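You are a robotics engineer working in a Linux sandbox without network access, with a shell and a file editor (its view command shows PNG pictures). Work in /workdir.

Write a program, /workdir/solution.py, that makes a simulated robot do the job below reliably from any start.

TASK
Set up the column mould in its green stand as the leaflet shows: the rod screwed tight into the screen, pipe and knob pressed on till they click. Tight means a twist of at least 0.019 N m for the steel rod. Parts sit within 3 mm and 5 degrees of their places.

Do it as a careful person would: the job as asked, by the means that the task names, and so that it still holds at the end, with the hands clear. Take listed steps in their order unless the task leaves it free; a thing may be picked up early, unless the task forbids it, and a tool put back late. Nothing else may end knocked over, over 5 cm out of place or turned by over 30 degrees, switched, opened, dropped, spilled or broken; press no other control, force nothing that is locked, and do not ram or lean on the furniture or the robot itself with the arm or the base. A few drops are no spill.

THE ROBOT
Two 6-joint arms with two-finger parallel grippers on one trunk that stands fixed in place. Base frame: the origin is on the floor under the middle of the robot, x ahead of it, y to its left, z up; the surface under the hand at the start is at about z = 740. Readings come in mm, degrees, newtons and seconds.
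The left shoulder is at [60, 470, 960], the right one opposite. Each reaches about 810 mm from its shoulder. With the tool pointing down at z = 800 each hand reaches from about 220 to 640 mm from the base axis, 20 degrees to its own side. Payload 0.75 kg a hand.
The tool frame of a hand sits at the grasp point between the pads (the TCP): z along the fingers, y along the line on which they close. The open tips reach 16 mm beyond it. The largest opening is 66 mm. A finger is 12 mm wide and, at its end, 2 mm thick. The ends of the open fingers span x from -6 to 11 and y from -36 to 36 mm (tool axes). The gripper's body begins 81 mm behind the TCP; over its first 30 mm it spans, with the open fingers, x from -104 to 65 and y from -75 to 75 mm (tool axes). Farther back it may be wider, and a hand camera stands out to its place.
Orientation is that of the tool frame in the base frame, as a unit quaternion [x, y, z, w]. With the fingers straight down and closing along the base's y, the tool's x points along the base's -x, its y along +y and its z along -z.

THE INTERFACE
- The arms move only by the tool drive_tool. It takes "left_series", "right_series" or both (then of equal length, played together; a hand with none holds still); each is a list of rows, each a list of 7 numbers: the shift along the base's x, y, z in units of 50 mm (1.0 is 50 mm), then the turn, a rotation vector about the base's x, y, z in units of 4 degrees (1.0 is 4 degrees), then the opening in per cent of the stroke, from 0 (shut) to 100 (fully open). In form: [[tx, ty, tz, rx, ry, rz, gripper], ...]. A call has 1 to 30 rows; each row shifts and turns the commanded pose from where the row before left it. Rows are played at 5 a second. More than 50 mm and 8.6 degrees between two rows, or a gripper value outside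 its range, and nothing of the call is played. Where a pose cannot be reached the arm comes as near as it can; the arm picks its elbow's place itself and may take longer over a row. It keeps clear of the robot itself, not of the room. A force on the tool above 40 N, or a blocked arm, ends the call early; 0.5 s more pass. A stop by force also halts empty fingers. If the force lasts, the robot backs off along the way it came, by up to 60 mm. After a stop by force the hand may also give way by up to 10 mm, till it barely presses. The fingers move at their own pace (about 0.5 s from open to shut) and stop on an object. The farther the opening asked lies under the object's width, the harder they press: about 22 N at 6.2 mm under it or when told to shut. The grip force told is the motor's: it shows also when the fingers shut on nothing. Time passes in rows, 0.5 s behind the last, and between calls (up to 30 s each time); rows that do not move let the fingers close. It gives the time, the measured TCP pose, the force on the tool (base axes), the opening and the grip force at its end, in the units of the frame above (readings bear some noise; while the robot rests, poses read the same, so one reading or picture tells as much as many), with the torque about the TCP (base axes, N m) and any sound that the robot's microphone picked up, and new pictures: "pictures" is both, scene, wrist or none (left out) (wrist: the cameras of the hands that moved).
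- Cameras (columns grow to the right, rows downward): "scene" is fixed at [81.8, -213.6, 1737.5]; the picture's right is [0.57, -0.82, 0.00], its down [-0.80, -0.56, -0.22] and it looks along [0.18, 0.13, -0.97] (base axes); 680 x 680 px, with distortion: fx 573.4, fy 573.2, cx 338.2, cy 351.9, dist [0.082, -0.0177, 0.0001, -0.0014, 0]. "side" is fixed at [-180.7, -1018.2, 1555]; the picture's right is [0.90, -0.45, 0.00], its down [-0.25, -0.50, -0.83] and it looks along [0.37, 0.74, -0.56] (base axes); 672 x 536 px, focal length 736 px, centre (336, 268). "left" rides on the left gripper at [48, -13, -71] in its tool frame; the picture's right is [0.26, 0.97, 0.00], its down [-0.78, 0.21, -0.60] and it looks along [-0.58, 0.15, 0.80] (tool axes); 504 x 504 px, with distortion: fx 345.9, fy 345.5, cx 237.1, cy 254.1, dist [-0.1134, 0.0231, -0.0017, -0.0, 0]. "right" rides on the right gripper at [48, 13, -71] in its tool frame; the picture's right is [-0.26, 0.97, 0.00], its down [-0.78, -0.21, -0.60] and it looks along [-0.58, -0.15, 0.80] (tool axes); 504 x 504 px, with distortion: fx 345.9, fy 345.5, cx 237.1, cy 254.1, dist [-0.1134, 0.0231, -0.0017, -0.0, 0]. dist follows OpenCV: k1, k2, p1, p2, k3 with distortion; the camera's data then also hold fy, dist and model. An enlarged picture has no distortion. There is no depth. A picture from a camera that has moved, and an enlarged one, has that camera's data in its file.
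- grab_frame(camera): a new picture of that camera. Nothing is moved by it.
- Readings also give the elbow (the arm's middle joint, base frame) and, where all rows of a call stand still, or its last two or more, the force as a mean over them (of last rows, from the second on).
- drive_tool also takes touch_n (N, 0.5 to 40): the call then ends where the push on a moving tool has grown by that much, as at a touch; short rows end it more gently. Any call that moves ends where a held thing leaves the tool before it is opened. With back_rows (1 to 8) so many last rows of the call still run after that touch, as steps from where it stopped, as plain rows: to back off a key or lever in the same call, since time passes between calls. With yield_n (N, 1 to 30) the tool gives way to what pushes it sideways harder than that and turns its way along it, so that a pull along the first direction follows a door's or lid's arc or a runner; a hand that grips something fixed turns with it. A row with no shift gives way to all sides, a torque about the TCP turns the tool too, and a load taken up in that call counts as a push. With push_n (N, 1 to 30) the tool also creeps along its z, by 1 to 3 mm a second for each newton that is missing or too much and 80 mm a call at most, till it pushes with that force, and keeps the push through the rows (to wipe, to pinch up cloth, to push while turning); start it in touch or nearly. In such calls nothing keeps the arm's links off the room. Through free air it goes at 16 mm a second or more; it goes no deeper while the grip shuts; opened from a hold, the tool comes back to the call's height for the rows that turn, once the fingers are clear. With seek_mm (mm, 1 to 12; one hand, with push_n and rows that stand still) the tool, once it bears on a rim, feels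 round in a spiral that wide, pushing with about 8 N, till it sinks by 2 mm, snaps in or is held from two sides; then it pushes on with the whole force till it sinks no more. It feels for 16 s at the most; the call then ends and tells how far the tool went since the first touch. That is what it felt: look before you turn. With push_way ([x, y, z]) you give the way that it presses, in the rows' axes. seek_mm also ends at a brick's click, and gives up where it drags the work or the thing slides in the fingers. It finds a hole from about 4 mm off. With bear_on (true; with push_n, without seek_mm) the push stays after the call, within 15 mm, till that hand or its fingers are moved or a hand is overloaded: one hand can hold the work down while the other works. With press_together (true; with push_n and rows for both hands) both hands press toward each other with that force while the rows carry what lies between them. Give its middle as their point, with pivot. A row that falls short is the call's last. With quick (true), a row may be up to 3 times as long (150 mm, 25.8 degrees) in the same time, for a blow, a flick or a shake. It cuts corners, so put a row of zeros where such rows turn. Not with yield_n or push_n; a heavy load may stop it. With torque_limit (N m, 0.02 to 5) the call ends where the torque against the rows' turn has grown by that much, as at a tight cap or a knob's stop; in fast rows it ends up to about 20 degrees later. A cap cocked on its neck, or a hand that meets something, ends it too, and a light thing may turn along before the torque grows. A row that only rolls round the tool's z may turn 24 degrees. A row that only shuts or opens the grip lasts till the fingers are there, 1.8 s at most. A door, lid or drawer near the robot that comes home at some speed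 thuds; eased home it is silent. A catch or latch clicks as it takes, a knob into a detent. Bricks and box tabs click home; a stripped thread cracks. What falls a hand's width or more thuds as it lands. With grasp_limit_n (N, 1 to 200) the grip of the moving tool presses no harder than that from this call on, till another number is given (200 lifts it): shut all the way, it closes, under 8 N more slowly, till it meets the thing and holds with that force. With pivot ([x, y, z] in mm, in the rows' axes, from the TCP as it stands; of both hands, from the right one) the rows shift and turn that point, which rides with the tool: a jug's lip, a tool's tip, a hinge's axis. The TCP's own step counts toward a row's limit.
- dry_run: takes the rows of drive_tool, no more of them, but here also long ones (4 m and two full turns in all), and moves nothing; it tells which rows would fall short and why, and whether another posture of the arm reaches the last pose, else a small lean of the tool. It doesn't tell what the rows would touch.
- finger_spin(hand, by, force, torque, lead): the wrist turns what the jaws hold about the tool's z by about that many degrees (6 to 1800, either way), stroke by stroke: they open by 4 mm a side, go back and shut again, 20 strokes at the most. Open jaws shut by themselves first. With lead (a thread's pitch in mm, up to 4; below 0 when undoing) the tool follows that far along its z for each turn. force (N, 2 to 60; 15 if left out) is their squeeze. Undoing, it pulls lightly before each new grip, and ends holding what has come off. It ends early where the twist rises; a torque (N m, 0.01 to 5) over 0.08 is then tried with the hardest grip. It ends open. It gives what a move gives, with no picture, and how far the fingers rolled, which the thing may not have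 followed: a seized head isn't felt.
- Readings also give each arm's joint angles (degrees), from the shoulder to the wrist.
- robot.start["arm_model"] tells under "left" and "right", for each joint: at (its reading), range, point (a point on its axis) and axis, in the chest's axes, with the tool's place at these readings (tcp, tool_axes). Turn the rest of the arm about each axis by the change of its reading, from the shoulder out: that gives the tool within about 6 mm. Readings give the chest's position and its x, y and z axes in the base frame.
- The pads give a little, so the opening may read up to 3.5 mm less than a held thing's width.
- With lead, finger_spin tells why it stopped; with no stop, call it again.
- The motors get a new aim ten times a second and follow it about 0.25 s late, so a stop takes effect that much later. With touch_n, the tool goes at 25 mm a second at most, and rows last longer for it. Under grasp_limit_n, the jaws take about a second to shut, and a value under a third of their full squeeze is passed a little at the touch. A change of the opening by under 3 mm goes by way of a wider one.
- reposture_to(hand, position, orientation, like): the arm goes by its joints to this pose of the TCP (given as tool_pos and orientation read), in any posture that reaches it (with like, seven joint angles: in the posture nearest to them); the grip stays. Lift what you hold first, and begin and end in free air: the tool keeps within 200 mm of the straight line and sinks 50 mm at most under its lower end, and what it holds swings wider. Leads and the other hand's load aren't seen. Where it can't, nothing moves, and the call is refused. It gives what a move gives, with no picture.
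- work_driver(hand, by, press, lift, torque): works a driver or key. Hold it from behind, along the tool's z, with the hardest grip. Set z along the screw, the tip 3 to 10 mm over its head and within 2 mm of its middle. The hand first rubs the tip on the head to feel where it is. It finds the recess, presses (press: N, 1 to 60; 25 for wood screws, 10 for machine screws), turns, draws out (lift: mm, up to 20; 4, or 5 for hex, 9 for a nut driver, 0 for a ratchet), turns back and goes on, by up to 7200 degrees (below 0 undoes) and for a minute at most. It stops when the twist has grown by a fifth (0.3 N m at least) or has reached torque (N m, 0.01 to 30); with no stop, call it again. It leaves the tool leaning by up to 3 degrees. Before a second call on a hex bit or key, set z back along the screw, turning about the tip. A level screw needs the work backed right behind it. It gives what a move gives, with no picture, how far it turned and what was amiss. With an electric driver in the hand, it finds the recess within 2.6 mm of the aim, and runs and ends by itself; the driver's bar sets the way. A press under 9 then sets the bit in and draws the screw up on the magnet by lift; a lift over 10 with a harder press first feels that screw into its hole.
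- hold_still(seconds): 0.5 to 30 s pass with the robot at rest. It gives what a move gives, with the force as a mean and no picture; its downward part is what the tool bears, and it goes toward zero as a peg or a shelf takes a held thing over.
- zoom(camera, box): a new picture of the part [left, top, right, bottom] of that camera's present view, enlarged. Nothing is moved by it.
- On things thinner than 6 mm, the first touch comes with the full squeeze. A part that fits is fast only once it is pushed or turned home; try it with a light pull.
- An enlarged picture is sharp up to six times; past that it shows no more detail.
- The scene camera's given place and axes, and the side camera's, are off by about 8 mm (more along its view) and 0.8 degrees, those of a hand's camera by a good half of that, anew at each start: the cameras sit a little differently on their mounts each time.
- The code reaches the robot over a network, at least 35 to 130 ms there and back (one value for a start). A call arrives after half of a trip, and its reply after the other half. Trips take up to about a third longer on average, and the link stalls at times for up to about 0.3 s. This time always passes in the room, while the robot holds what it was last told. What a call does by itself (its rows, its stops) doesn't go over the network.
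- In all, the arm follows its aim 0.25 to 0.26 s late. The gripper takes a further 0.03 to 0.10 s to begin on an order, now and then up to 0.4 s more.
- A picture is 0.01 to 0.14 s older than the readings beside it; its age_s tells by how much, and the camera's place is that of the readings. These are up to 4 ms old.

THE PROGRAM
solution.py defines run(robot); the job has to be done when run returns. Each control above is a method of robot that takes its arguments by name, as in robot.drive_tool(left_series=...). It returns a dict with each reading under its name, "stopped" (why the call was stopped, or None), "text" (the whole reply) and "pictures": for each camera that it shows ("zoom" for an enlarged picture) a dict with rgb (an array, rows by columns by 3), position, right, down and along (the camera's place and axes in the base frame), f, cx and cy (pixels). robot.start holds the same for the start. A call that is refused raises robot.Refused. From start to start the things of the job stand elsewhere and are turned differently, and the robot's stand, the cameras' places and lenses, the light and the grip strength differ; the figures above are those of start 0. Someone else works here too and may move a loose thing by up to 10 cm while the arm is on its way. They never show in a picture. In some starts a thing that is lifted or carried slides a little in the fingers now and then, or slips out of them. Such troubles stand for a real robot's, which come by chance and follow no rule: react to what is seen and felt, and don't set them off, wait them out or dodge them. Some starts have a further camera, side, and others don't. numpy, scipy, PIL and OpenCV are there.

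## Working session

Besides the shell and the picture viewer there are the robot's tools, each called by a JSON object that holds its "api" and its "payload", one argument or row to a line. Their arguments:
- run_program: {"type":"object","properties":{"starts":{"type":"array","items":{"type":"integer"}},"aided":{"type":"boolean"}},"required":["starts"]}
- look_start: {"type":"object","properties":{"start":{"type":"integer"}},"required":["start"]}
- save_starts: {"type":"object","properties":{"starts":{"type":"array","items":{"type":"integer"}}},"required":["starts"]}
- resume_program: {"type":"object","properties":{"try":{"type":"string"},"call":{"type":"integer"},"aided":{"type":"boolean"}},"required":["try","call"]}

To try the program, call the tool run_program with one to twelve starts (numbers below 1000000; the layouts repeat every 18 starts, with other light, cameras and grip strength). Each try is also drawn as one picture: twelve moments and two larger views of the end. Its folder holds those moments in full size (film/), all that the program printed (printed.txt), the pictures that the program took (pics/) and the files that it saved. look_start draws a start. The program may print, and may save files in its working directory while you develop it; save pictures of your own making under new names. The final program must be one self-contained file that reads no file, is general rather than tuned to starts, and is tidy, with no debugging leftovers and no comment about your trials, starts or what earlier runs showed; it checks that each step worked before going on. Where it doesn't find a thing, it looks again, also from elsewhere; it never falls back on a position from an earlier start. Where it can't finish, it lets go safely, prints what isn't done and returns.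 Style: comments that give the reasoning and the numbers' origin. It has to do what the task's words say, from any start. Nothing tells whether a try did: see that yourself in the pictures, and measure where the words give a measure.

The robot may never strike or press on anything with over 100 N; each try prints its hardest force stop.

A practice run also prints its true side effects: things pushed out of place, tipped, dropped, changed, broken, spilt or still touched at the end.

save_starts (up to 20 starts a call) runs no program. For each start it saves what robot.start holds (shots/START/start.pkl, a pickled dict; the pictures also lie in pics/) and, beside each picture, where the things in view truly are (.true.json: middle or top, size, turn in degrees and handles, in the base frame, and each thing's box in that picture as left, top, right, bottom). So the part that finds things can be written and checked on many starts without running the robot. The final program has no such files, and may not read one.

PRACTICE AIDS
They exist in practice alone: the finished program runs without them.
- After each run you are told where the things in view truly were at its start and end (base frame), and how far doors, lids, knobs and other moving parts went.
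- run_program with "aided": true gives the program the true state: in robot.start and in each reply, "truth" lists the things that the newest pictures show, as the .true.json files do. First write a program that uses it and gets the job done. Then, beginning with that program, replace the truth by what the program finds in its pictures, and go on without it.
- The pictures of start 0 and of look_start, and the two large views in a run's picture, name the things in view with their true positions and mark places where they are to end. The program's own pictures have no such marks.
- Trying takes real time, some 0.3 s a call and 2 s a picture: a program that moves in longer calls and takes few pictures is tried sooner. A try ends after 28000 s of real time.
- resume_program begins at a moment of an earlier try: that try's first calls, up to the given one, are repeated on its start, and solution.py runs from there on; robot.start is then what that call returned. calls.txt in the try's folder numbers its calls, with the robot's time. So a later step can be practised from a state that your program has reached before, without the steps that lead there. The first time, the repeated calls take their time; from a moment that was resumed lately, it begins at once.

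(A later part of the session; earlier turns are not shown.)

```bash
cd /workdir; cat src/f_job.py tools/dev.py
```

```text
# ---------------------------------------------------------------- the job

# For each part: what takes it, and the height of its foot in the mould when the two first meet.
# The guide's hub meets the rod, but the pipe shows their common axis better.
ENTRIES = {"cup": ("stand", 24), "screen": ("cup", 40), "rod": ("screen", 40), "pipe": ("cup", 40),
           "guide": ("pipe", 200), "collar": ("guide", 139), "knob": ("rod", 210)}
# Where a part is tried in turn, from the axis as measured; the chamfers catch about 1.5 mm.
SEARCH = [np.zeros(3)] * 2 + [1.7 * level(a) for a in (0, 180, 90, 270)]


class Job(Bench):

    def driver(self):
        """The arm that fetches and turns the rod."""
        return min(self.arms, key=lambda arm: norm(arm.shoulder - self.things["holder"].foot))

    def prepare(self):
        """Calibrates the hand cameras on the fingers, and the scene camera on a hand's view of the stand."""
        self.survey("holder")
        for arm in self.arms:
            for bearing in (0, 45, -30):
                self.park(bearing)
                if arm.calibrate():
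                    break
            else:
                raise Trouble(f"the {arm.side} camera does not make out the fingers")
        if "stand" not in self.things:
            self.survey("stand")
        _, arm, rot, _ = self.plan(self.things["stand"], self.things["stand"], 0)
        self.overlook(arm, self.things["stand"], rot)
        sighted = self.sight(arm, arm.look(), "stand")
        self.survey("stand")
        self.bias = self.bias + (sighted.foot - self.things["stand"].foot) * [1, 1, 0]

    def draw_stand(self):
        """Slides the stand, too heavy to lift, to where a hand can turn the rod from straight above."""
        self.survey("stand")
        start, places = self.things["stand"].foot, (AREA + self.bias).reshape(-1, 3)

        def off_track(points, ends):
            way = ends - start
            share = np.clip(((points - start) * way).sum(-1) / np.maximum(norm(way) ** 2, 1), 0, 1)
            return norm(points - start - share[..., None] * way) - RADIUS["stand"]

        cost = norm(places - start) / 200 + (np.maximum(95 - self.room.ravel(), 0) / 10) ** 2
        for arm in self.arms:  # pointing down a hand is at ease up to 460 mm, leaning up to 560 mm
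            easy = 460 if arm is self.driver() else 560
            cost += (np.maximum(norm((places - arm.shoulder)[:, :2]) - easy, 0) / 60) ** 2
        in_way = {name: off_track(body.foot, places) - FOOTPRINT[name][1] < min(20, norm(body.foot - start) - 135)
                  if name == "holder" else off_track(body.foot, places) - RADIUS[name] < 20
                  for name, body in self.things.items() if name not in ("stand", "rod")}
        best = np.argmin(cost + sum(blocks * (100 if name == "holder" else 0.7) for name, blocks in in_way.items()))
        goal = Body("stand", places[best], UP)
        if norm(goal.foot - start) < 20:
            return
        for name in [name for name, blocks in in_way.items() if blocks[best]]:
            _, arm, rot, _ = self.plan(self.things[name], self.things[name], 0)
            self.pick(arm, name, rot)
            self.put_down(arm, lambda spots: (np.maximum(160 - off_track(spots, goal.foot), 0) / 50) ** 4)
            self.park()
        _, arm, rot, _ = self.plan(self.things["stand"], goal, 0)
        self.overlook(arm, self.things["stand"], rot)
        stand = self.parts(self.sight(arm, arm.look(), "stand"))["stand"]
        if norm((stand.foot - start)[:2]) > 30:
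            raise Trouble("the stand has been moved")
        # Pinching the socket's wall on the leading side lets the stand trail instead of swinging round.
        stand = self.grasp(arm, stand, rot, aside=np.copysign(33.5, (start - goal.foot) @ rot[:, 1]))
        arm.move(arm.pos + (goal.foot - stand.foot) * [1, 1, 0], pace=5)
        self.things["stand"] = goal
        self.release(arm)
        arm.move(arm.pos + UP * 35, pace=10)
        self.overlook(arm, goal, rot)
        if norm((self.sight(arm, arm.look(), "stand").foot - goal.foot)[:2]) > 30:
            raise Trouble("the stand did not come all the way")

    def fetch(self, name):
        """Picks a part up and brings it over the mould. Gives the arm and the mould as it sees it."""
        for last in (False, True):
            self.survey(name)
            mould = self.mould()
            goal = Body(name, mould.at(SEATS[name]), UP)
            cost, arm, rot, goal_rot = self.plan(self.things[name], goal, HEIGHT[mould.name] + 25 - SEATS[name], self.built)
            cost_alone, other, other_rot, _ = self.plan(self.things[name], self.things[name], 0)
            if last or cost < cost_alone + 12:
                break
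            # No one grip suits both ends, so the part is first stood nearer to the stand.
            self.pick(other, name, other_rot)
            self.put_down(other, lambda spots: norm(spots - mould.foot) / 80)
        self.pick(arm, name, rot)
        return arm, self.carry_over(arm, "stand", goal_rot)

    def aim(self, arm, mould):
        """Measures load and mould closely. Gives the mould, and the axis of the part that takes the load."""
        view = arm.look_closely(mould, arm.from_tool(arm.load))
        self.check_load(arm, view)
        held, taker = arm.from_tool(arm.load), ENTRIES[arm.load.name][0]
        if doubt(arm.view(arm.picture), mould, [held]) < 3:
            mould = measure(view, mould, [held], slack=4, tilt=1)
        parts = self.parts(mould)
        part = parts.pop(taker)
        body, share = fit(arm.look_closely(part), part, [held, *parts.values()],
                          slack=5 if taker == "screen" else 1.2, height=0.5, tilt=0.2)
        shift = mould.offset(body.at(HEIGHT[taker]))[0]
        return mould, mould.moved(shift * (share > GOOD_MATCH))

    def tries(self, arm, mould):
        """Feeds the load on to the mould, anew each time. Yields the axis and the height it got to."""
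        name = arm.load.name
        entry = ENTRIES[name][1]
        mould, line = self.aim(arm, mould)
        arm.move(*arm.holding_at(line.at(HEIGHT[mould.name] + 20), arm.rot), pace=10)
        for aside in SEARCH:
            arm.feed(arm.load, line.moved(aside), entry + 7, step=6 if name in ("pipe", "collar") else 3)
            mould, line = self.aim(arm, mould)
            height = arm.feed(arm.load, line.moved(aside), entry - 5)
            if height < entry - 4 and not arm.clicked:
                arm.feed(arm.load, line, SEATS[name] - 8, step=4)
            self.check_load(arm, arm.look_closely(arm.from_tool(arm.load)))
            yield line, line.offset(arm.from_tool(arm.load).foot)[1]
            arm.move(*arm.holding_at(line.at(entry + 18), arm.rot), pace=5)
        raise Trouble(f"the {name} does not go in")

    def inspect(self, arm, name, above=2.5, aside=3, tilt=5):
        """Backs off from a part just let go, and checks that it sits within these limits of its seat."""
        rot = arm.rot
        arm.move(arm.pos + UP * 30, pace=8)
        mould = self.mould()
        part = Body(name, mould.at(SEATS[name]), UP)
        arm.set_grip(STROKE)
        self.things[name] = part
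        self.travel(arm, self.viewpoint(arm, part.at(HEIGHT[name]) - rot @ OVERVIEW, rot, mould, [part]), rot)
        mould = self.sight(arm, arm.look(), "stand", [part])
        part = Body(name, mould.at(SEATS[name]), UP)
        part = measure(arm.look_closely(part), part, self.parts(mould).values(), slack=8)
        off, height = mould.offset(part.foot)
        print("inspect", name, off, height - SEATS[name], angle(part.axis, UP))
        if norm(off) > aside or height > SEATS[name] + above or angle(part.axis, UP) > tilt:
            raise Trouble(f"the {name} does not sit in its place")
        del self.things[name]
        self.built.append(name)

    def lay_in(self, name):
        """Feeds a part in until it is past the rim that it could catch on; it is still held then."""
        arm, mould = self.fetch(name)
        for line, height in self.tries(arm, mould):
            if height < SEATS[name] + (10 if name == "pipe" else 7 if name == "knob" else 4):
                return arm, line

    def seat(self, name):
        arm, _ = self.lay_in(name)
        self.release(arm, gap=9)
        self.inspect(arm, name, aside=5 if name == "screen" else 3)

    def screw(self, arm, held, line, degrees, force):
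        """Rolls the rod clockwise, pressing it down. Gives the mean twist (N m)."""
        twists = []
        for _ in range(int(degrees / 39)):
            arm.nudge(held, line, press=0.6 * (force - arm.push()), roll=39)
            twists.append(arm.reply[arm.side + "_torque"][2])
        return np.mean(twists)

    def start_rod(self):
        """Starts the rod's thread. It is not let go till the screen hangs on it, or it might topple."""
        arm, mould = self.fetch("rod")
        for line, _ in self.tries(arm, mould):
            rot = arm.rot
            self.screw(arm, arm.load, line, 120, force=4)
            arm.move(arm.pos + UP * 14, pace=3)
            self.check_load(arm, arm.look_closely(arm.from_tool(arm.load)))
            parts, rod = self.parts(line), arm.from_tool(arm.load)
            view = arm.look_closely(parts["cup"])
            cup = measure(view, parts["cup"], [parts["stand"], parts["screen"], rod], slack=6)
            hanging = Body("screen", rod.at(-21), rod.axis)
            screen = measure(view, hanging.moved(UP * -5), [cup, rod], slack=6, height=10)
            print("lift test", cup.offset(screen.foot), cup.offset(hanging.foot))
            if norm(screen.foot - hanging.foot) < cup.offset(screen.foot)[1] - 4:
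                break
            arm.move(*arm.holding_at(rod.foot, rot), pace=5)
        arm.feed(arm.load, cup, 10)
        self.release(arm, gap=18)
        arm.move(arm.pos + UP * 45, pace=8)
        self.built.append("rod")

    def from_above(self):
        """Takes the driver's hand over the mould. Gives the arm, its tool axes, and the parts."""
        self.survey("stand")
        arm = self.driver()
        rot = downward(heading(self.things["stand"].foot - arm.shoulder))
        arm.grip = STROKE
        self.travel(arm, self.mould().at(HEIGHT[self.mould().name] + 35) - rot @ PINCH, rot)
        return arm, rot, self.parts(self.sight(arm, arm.look(), "stand"))

    def tighten_rod(self):
        """Turns the rod, stroke by stroke, till the screen turns along against the cup's friction."""
        arm, rot, parts = self.from_above()
        arm.true_roll()
        arm.roll_to(-155)
        arm.grip = 26
        arm.move(parts["rod"].at(HEIGHT["rod"] + 18) - arm.rot @ PINCH, pace=8)
        rod, jaws, twists = parts["rod"], Body("rod", PINCH, -UP), []
        for stroke in range(11):
            rod = measure(arm.look_closely(rod), rod, [parts["screen"]], slack=7, height=2, tilt=1.5)
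            self.pinch(arm, rod, GRIPS["rod"][0])
            rod = Body("rod", np.r_[arm.from_tool(jaws).foot[:2], parts["rod"].foot[2]], UP)
            arm.feed(jaws, rod, GRIPS["rod"][0] - 12)
            twists.append(self.screw(arm, jaws, rod, 160 - arm.q[5], force=4 if stroke < 7 else 6))
            print("twists", np.array(twists).round(3).tolist())
            self.release(arm, gap=20)
            arm.move(arm.pos + UP * 12, pace=4)
            if stroke >= 6 and twists[-1] > min(twists) + 0.03:
                arm.move(arm.pos + UP * 35, pace=8)
                arm.roll_to(0)
                return
            arm.roll_to(-155)
        raise Trouble("the rod's twist does not rise")

    def seat_pipe(self):
        arm, line = self.lay_in("pipe")
        self.pipe_clicked = arm.clicked
        self.release(arm)
        self.inspect(arm, "pipe", above=8, tilt=7)

    def press_pipe(self):
        """Presses the pipe home, after easing the screen to the middle: the pipe may stand on its rim."""
        if self.pipe_clicked:
            return
        arm, rot, parts = self.from_above()
        pipe = measure(arm.look_closely(parts["pipe"]), parts["pipe"], [parts["rod"], parts["cup"]], slack=10)
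        rod = self.grasp(arm, parts["rod"], rot, [pipe])
        held, lifted = arm.to_tool(rod), arm.pos + UP * 6
        for i in range(14):
            arm.move(lifted + level(60 * i) * min(0.6 * i, 4), rot, pace=2)
        arm.feed(held, parts["cup"], 10, force=1)
        self.release(arm, gap=STROKE)
        arm.move(pipe.at(128) - rot @ PINCH, rot, pace=6)
        pipe = measure(arm.look_closely(pipe), parts["pipe"], [parts["rod"], parts["cup"]], slack=10)
        self.pinch(arm, pipe, 106)
        arm.feed(arm.to_tool(pipe), pipe, -10, force=15, step=3)
        clicked = arm.clicked
        self.release(arm)
        arm.move(arm.pos + UP * 115, pace=10)
        if not clicked:
            raise Trouble("the pipe did not click")

    def press_knob(self):
        arm, line = self.lay_in("knob")
        if not arm.clicked:
            arm.feed(arm.load, arm.from_tool(arm.load), -15, force=25, step=3)
        if not arm.clicked:
            print("NO CLICK")
        self.release(arm)
        self.inspect(arm, "knob")

    def recover(self):
        """Gets the hands empty and clear, whatever they were doing."""
        for arm in self.arms:
            if not arm.load or arm.width < GRIPS[arm.load.name][1] - 6:
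                self.release(arm, gap=12)
            rise = 45
            if "stand" in self.things and norm(self.mould().offset(arm.pos)[0]) < 50:
                lowest = min(arm.pos[2], arm.from_tool(arm.load).foot[2]) if arm.load else arm.pos[2]
                rise = TABLE + HEIGHT[self.mould().name] + 40 - lowest
            if rise > 0 and arm.pos[2] < 1030:
                arm.move(arm.pos + UP * rise, pace=8)
            if arm.load:
                self.put_down(arm)


def run(robot):
    job = Job(robot)
    steps = [("finding the stand", job.prepare),
             ("bringing the stand within reach", job.draw_stand),
             ("the cup in the stand", lambda: job.seat("cup")),
             ("the screen in the cup", lambda: job.seat("screen")),
             ("the rod in the screen", job.start_rod),
             ("the rod screwed tight", job.tighten_rod),
             ("the pipe in the cup", job.seat_pipe),
             ("the pipe pressed home", job.press_pipe),
             ("the guide on the pipe", lambda: job.seat("guide")),
             ("the collar in the guide", lambda: job.seat("collar")),
             ("the knob pressed on", job.press_knob)]
    failures = 0
    while steps and failures < 6:
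        try:
            if failures:
                job.recover()
            steps[0][1]()
            print("Done:", steps.pop(0)[0])
            failures = 0
        except (Trouble, robot.Refused) as trouble:
            failures += 1
            print(f"Trouble with {steps[0][0]}: {trouble}")
    try:
        job.recover()
        job.park()
    except (Trouble, robot.Refused) as trouble:
        print("Trouble getting clear:", trouble)
    if steps:
        print("Not done:", "; ".join(name for name, _ in steps))

# ================= development hooks (not in the final program)
import pickle, time, os, builtins, traceback
np.set_printoptions(precision=1, suppress=True, linewidth=200)
DEV = dict(calls=0, base=0, t=0, stop=None, troubles=0, max_troubles=4)
_out = open('out.txt', 'w')
class Halt(BaseException): pass
def log(*a):
    builtins.print(f"[{DEV['calls']}]", *a, file=_out, flush=True)
def print(*a):
    log(*a, f"(t={DEV['t']})")
    s = ' '.join(map(str, a))
    if s.startswith('Trouble with'):
        log(''.join(traceback.format_exc().splitlines(True)[3::2][:-1]).replace('  File "', '').replace('\n', ' | ')[-400:] if False else [f.name for f in traceback.extract_tb(__import__('sys').exc_info()[2]) if f.name != 'w'])
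        DEV['troubles'] += 1
        if DEV['troubles'] > DEV['max_troubles']: raise Halt()
    if DEV['stop'] and s.startswith('Done: ' + DEV['stop']): raise Halt()
def truth(r):
    return {t['name'].split()[-1]: t for t in r.get('truth', [])}
def tbody(T, n):
    return Body(n, np.array([*T[n]['centre'][:2], T[n]['foot_top_z'][0]], float), UP)
def tstr(*names):
    T = DEV.get('T', {})
    return '; '.join(f"{n} {T[n]['centre'][:2]} z{T[n]['foot_top_z'][0]} t{T[n]['tilt']} y{T[n]['yaw']}" for n in names if n in T)
def draw(view, body, others, im):
    p, t, o = visible_edges(view, body, others)
    if len(p):
        px, nr = view.normals(p, t); off, st = view.edges_along(px, nr, 2)
        for a, g, k in zip(px, (st / (1 + (off / .8) ** 2)).max(1) > 0.15, o):
            cv2.circle(im, tuple(np.rint(a * 16).astype(int)), 12 if k else 6, (255, 255, 0) if g else (255, 0, 255), -1, cv2.LINE_AA, 4)
    return int(o.sum())
def canvas(view):
    return (255 * (view.rgb[..., ::-1] / 255) ** 0.7).astype(np.uint8).copy()
_fit = fit
def fit(view, guess, others=(), *a, **k):
    others = list(others)
    body, share = _fit(view, guess, others, *a, **k)
    if view.pos[2] > 1400: return body, share
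    if not hasattr(view, 'im'):
        view.im = canvas(view); view.tag = f"v{DEV['calls']:04d}"; view.fits = []
        if os.path.exists(view.tag + '.jpg'): view.tag += 'b'
    n = draw(view, body, others, view.im); cv2.imwrite(view.tag + '.jpg', view.im)
    pack = lambda b: (b.name, b.foot, b.axis)
    view.fits.append((pack(guess), [pack(o) for o in others], a, k, pack(body), share))
    pickle.dump(dict(png=cv2.imencode('.png', view.rgb)[1], blind=cv2.imencode('.png', view.blind)[1], fits=view.fits,
                     **{n: getattr(view, n) for n in ('pos', 'axes', 'f', 'centre', 'dist')}), open(view.tag + '.pkl', 'wb'))
    log(f"   fit {body.name} {body.foot} tilt {np.degrees(body.axis[:2])} q {share:.2f} n {n} moved {body.foot - guess.foot} | {tstr('stand' if 'mould' in body.name else body.name)}")
    return body, share
class Spy:
    def __init__(self, robot):
        self._r = robot; self.start = robot.start; self.Refused = robot.Refused; self.last = robot.start; DEV['T'] = truth(robot.start)
    def __getattr__(self, name):
        f = getattr(self._r, name)
        def call(**k):
            DEV['calls'] += 1
            r = f(**k); self.last = r; DEV['t'] = r.get('time', DEV['t']); DEV['T'] = truth(r) or DEV['T']
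            ex = [l for l in r['text'].split('\n') if not l.startswith(('left_', 'right_', 'left joints', 'right joints', 'chest', 'time'))]
            if name in ('grab_frame', 'zoom'): ex = [l for l in ex if 'heard' in l]
            if ex or r.get('stopped'): log(f"   !! {name} stopped={r.get('stopped')}", ex)
            if name == 'grab_frame' and k['camera'] == 'scene':
                pickle.dump(dict(pic={**r['pictures']['scene'], 'rgb': cv2.imencode('.png', r['pictures']['scene']['rgb'])[1]}, T=truth(r)), open(f"s{DEV['calls']:04d}.pkl", 'wb'))
            return r
        return call
def hook(cls, name, after):
    f = getattr(cls, name)
    def w(self, *a, **k):
        r = f(self, *a, **k); after(self, r, *a, **k); return r
    setattr(cls, name, w)
def _nudge(a, r, held, line, *x, **k):
    o, h = line.offset(a.from_tool(held).foot)
    log(f"      . {held.name} miss {o[:2]} h {h:.1f} tilt {angle(a.from_tool(held).axis, line.axis):.1f} push {a.push():.1f} F {np.array(a.reply[a.side + '_ft_force'])} Tz {a.reply[a.side + '_torque'][2]} w {a.width} | {tstr(held.name, *(['screen'] if k.get('roll') else []))}")
hook(Arm, 'nudge', _nudge)
hook(Arm, 'feed', lambda a, r, held, line, height, *x, **k: log(f"  feed {held.name} to {height}: {r:.1f} miss {line.offset(a.from_tool(held).foot)[0][:2]} push {a.push():.1f} | {tstr(held.name)}"))
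hook(Arm, 'follow', lambda a, r, poses, *x, **k: log(f"      . move {a.side} {a.pos} err {a.pos - poses[-1][0]} {norm(turn_of(a.rot @ poses[-1][1].T)):.1f} F {np.array(a.reply[a.side + '_ft_force'])}"))
hook(Arm, 'set_grip', lambda a, r, w: log(f"  grip {a.side} {w:.0f} -> {a.width}"))
hook(Arm, 'level_by', lambda a, r, b: log(f"  skew {a.side} {turn_of(a.skew)}"))
hook(Arm, 'calibrate', lambda a, r: log(f"  calibrate {a.side} {r} {a.camera_place}"))
hook(Bench, 'plan', lambda s, r, a, b, *x, **k: log(f"  plan {a.name} {a.foot[:2]}->{b.foot[:2]} {r[1].side} cost {r[0]:.1f} lean {angle(r[2][:, 2], -UP):.0f} yaws {heading(r[2][:, 1]) - 90 - heading(a.foot - r[1].shoulder):.0f} {heading(r[3][:, 1]) - 90 - heading(b.foot - r[1].shoulder):.0f}"))
hook(Bench, 'viewpoint', lambda s, r, arm, pos, rot, body, others=(): log(f"  viewpoint {r - pos} doubt {doubt(arm.view(arm.picture, (r, rot)), body, [*others] + ([arm.load.moved(r, rot)] if arm.load else [])):.2f}"))
hook(Bench, 'check_load', lambda s, r, arm, v: log(f"  load {arm.load.name} pinch {arm.load.offset(PINCH)[0]} h {arm.load.offset(PINCH)[1]:.1f} axis {np.degrees(np.arcsin(arm.load.axis[:2]))} w {arm.width}"))
hook(Bench, 'survey', lambda s, r, w: log("  survey", w, 'bias', s.bias[:2], {n: (b.foot[:2] - (DEV['T'][n]['centre'][:2] if n in DEV['T'] else 0)).round().astype(int).tolist() for n, b in s.things.items()}))
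def state(job):
    pack = lambda b: b and (b.name, b.foot.tolist(), b.axis.tolist())
    return dict(calls=DEV['calls'], things={n: pack(b) for n, b in job.things.items()}, built=job.built, bias=job.bias.tolist(),
                extra={k: v for k, v in vars(job).items() if isinstance(v, (bool, int, float, set))},
                arms=[dict(load=pack(a.load), grip=a.grip, **{k: getattr(a, k).tolist() for k in ('aim', 'skew', 'camera_place', 'camera_axes')}) for a in job.arms])
_init = Job.__init__
def _job_init(job, robot):
    _init(job, robot); DEV['job'] = job
    S = DEV.get('resume')
    if S:
        unpack = lambda b: b and Body(b[0], np.array(b[1]), np.array(b[2]))
        DEV['calls'] = S['calls']
        job.things = {n: unpack(b) for n, b in S['things'].items()}; job.built = S['built']; job.bias = np.array(S['bias']); vars(job).update(S['extra'])
        for a, d in zip(job.arms, S['arms']):
            a.load, a.grip = unpack(d['load']), d['grip']
            for k in ('aim', 'skew', 'camera_place', 'camera_axes'): setattr(a, k, np.array(d[k]))
            a.read(robot.start); a.look()
Job.__init__ = _job_init
_print = print
def print(*a):
    if a[0] == 'Done:':
        DEV['done'] = DEV.get('done', 0) + 1
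        open(f"state{DEV['done']}.txt", 'w').write(repr({**state(DEV['job']), 'done': DEV['done']}).replace('np.float64', '').replace('np.', ''))
    _print(*a)
_run = run
def run(robot):
    DEV['done'] = DEV.get('resume', {}).get('done', 0)
    try: _run(Spy(robot))
    except Halt: log('HALT')
    except Exception: log(traceback.format_exc()); builtins.print('EXC')
    builtins.print('done', DEV['done'], 'troubles', DEV['troubles'], 'calls', DEV['calls'], 't', DEV['t'], 'cpu', round(time.process_time()))
```

```bash
cd /workdir; cat exp/e2.py; ls runs | tail -20; ls exp
```

```text
import pickle
def shift_by(self, shift):
    pos, rot, _ = self.forward(self.aim)
    self.drive([self.solve(p, rot, self.aim) for p in np.linspace(pos, pos + shift, 2 + int(norm(shift) / 6))[1:]])
EXTRA = np.random.default_rng(0).normal(size=(20000, 3)) * np.linspace(0, 1, 20000)[:, None] * [3, 3, 5]
def smart(self, point, wanted, care):
    shifts = wanted + EXTRA
    lead = np.clip(1.3 * self.lead, -PLAY, PLAY) + shifts @ np.linalg.inv(self.jacobian(np.zeros(3)))[:, :3].T
    error = (lead - np.clip(lead, -PLAY, PLAY)) @ self.jacobian(point)[:3].T - wanted
    best = np.argmin(norm(error * [1, 1, 0.5]) ** 2 + (care * norm(EXTRA * [1, 1, 0.5])) ** 2)
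    return shifts[best], error[best]
def run(robot):
    B = Bench(robot); B.park(); arm = B.left; log = []; rng = np.random.default_rng(int(robot.start['right_tool_pos'][0] * 10)); out = open('out.txt', 'w')
    drive = arm.drive
    def rec(aims):
        drive(aims); r = arm.reply
        log.append(dict(tag=TAG, aim=arm.aim.copy(), q=arm.q.copy(), lead=arm.lead.copy(), pos=arm.pos.copy(), rot=arm.rot.copy(), F=r['left_ft_force'], T=r['left_torque'], t=r['time']))
    arm.drive = rec; A = np.array([level(10), level(100)])
    np.set_printoptions(precision=1, suppress=True, linewidth=250, floatmode='fixed', sign=' ')
    for r, z, lean, lever in ((430, 965, 5, 165), (620, 965, 30, 20), (450, 815, 15, 25), (580, 805, 40, 25)):
        p = arm.shoulder + r * level(10); p[2] = z; rot = downward(10, lean)
        TAG = 'move'; arm.move(p + UP * 40, rot)
        for var in ('pos', 'smart', 'smart2', 'smart'):
            TAG = 'move'; arm.move(p + UP * 15, rot); arm.move(p, rot); TAG = var
            held = Body('cup', rot.T @ UP * -lever, rot.T @ UP); line = Body('cup', p - UP * lever, UP); ms = []
            for i in range(10):
                if i == 5: line = line.moved(1.8 * level(rng.uniform(0, 360)))
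                miss, h = line.offset(arm.from_tool(held).foot); ms.append([*(A @ miss), h])
                if var == 'pos': s = -UP * 3 - 0.5 * miss
                else: s, e = smart(arm, held.foot, -UP * 3 - (0.8 if var == 'smart' else 0.6) * miss, 0.2 if var == 'smart' else 0.1)
                shift_by(arm, s)
            miss, h = line.offset(arm.from_tool(held).foot); ms.append([*(A @ miss), h]); ms = np.array(ms)
            print(z, lean, f'{var:6}', 'r', ms[:, 0], 't', ms[:, 1], 'dh', -np.diff(ms[:, 2]).round().astype(int), file=out, flush=True)
    pickle.dump((robot.start['arm_model'], robot.start['chest position'], log), open('log.pkl', 'wb'))
031_start5
031_start6
031_start7
031_start8
031_start9
032_start1
032_start11
032_start3
032_start5
032_start8
032_start9
033_start6
034_start6
035_start1
035_start16
035_start6
036_start1
036_start16
037_start1
037_start16
base0.py
c1.py
c2.py
common.py
e1.py
e2.py
fing.py
geo.py
k1.py
kin0.py
l.py
o.py
p.py
p2.py
p3.py
p4.py
r1.py
r2.py
s1.py
t1.py
t10.py
t2.py
t3.py
t4.py
t5.py
t6.py
t7.py
t8.py
t9.py
vis0.py
```

View /workdir/start0/pics/000_scene.png

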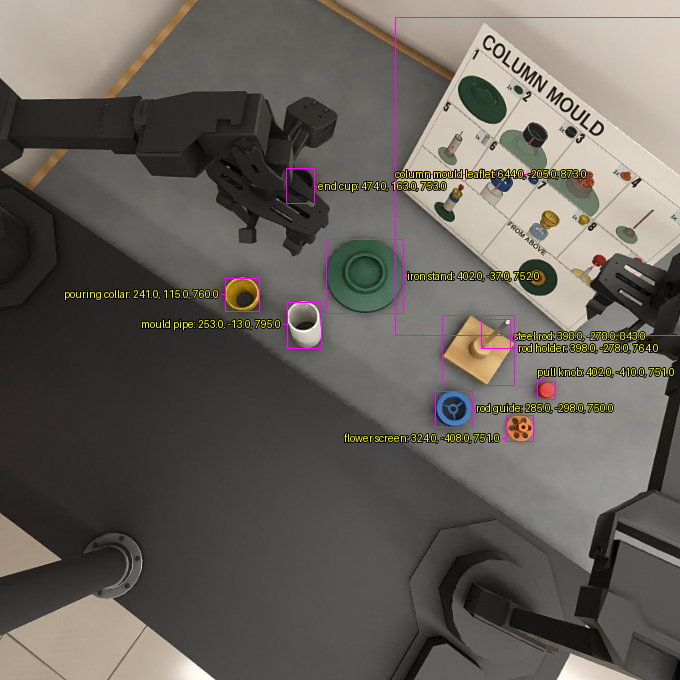

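```bash
cd /workdir; for s in 6 16 1; do echo == $s; grep -E 'Done|Trouble|!!' runs/035_start$s/out.txt | cut -c1-170; done; ls runs/035_start6 | head -20
```

```text
== 6
[20] Done: finding the stand (t=33.1)
[36] Trouble with bringing the stand within reach: the fingers missed the collar (t=57.1)
[112] Done: bringing the stand within reach (t=161.4)
[166] Done: the cup in the stand (t=222.3)
[220] Trouble with the screen in the cup: the screen does not sit in its place (t=283.8)
[245] Trouble with the screen in the cup: the screen is not seen near its place (t=322.2)
== 16
[20] Done: finding the stand (t=31.1)
[28] Trouble with bringing the stand within reach: the stand is not seen where it should be (t=46.9)
[60] Done: bringing the stand within reach (t=95.5)
[115] Done: the cup in the stand (t=164.4)
[164] Trouble with the screen in the cup: the screen is not seen in the fingers (t=222.4)
[241] Done: the screen in the cup (t=315.4)
[353] Done: the rod in the screen (t=435.3)
[553] Done: the rod screwed tight (t=738.2)
[636] Done: the pipe in the cup (t=824.9)
[690] Trouble with the pipe pressed home: the pipe is not seen where it should be (t=898.3)
== 1
[22] Done: finding the stand (t=36.4)
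[84] Done: bringing the stand within reach (t=123.2)
[142] Done: the cup in the stand (t=190.8)
[192] Trouble with the screen in the cup: the screen is not seen in the fingers (t=246.9)
[278] Done: the screen in the cup (t=351.5)
[307] Trouble with the rod in the screen: the mould to screen is not seen where it should be (t=389.4)
[327] Trouble with the rod in the screen: the rod could not be put down (t=410.9)
calls.txt
film
film.png
out.txt
pics
printed.txt
s0008.pkl
s0020.pkl
s0021.pkl
s0046.pkl
s0117.pkl
s0171.pkl
s0229.pkl
s0238.pkl
solution.py
state1.txt
state2.txt
state3.txt
v0015.jpg
v0015.pkl
```

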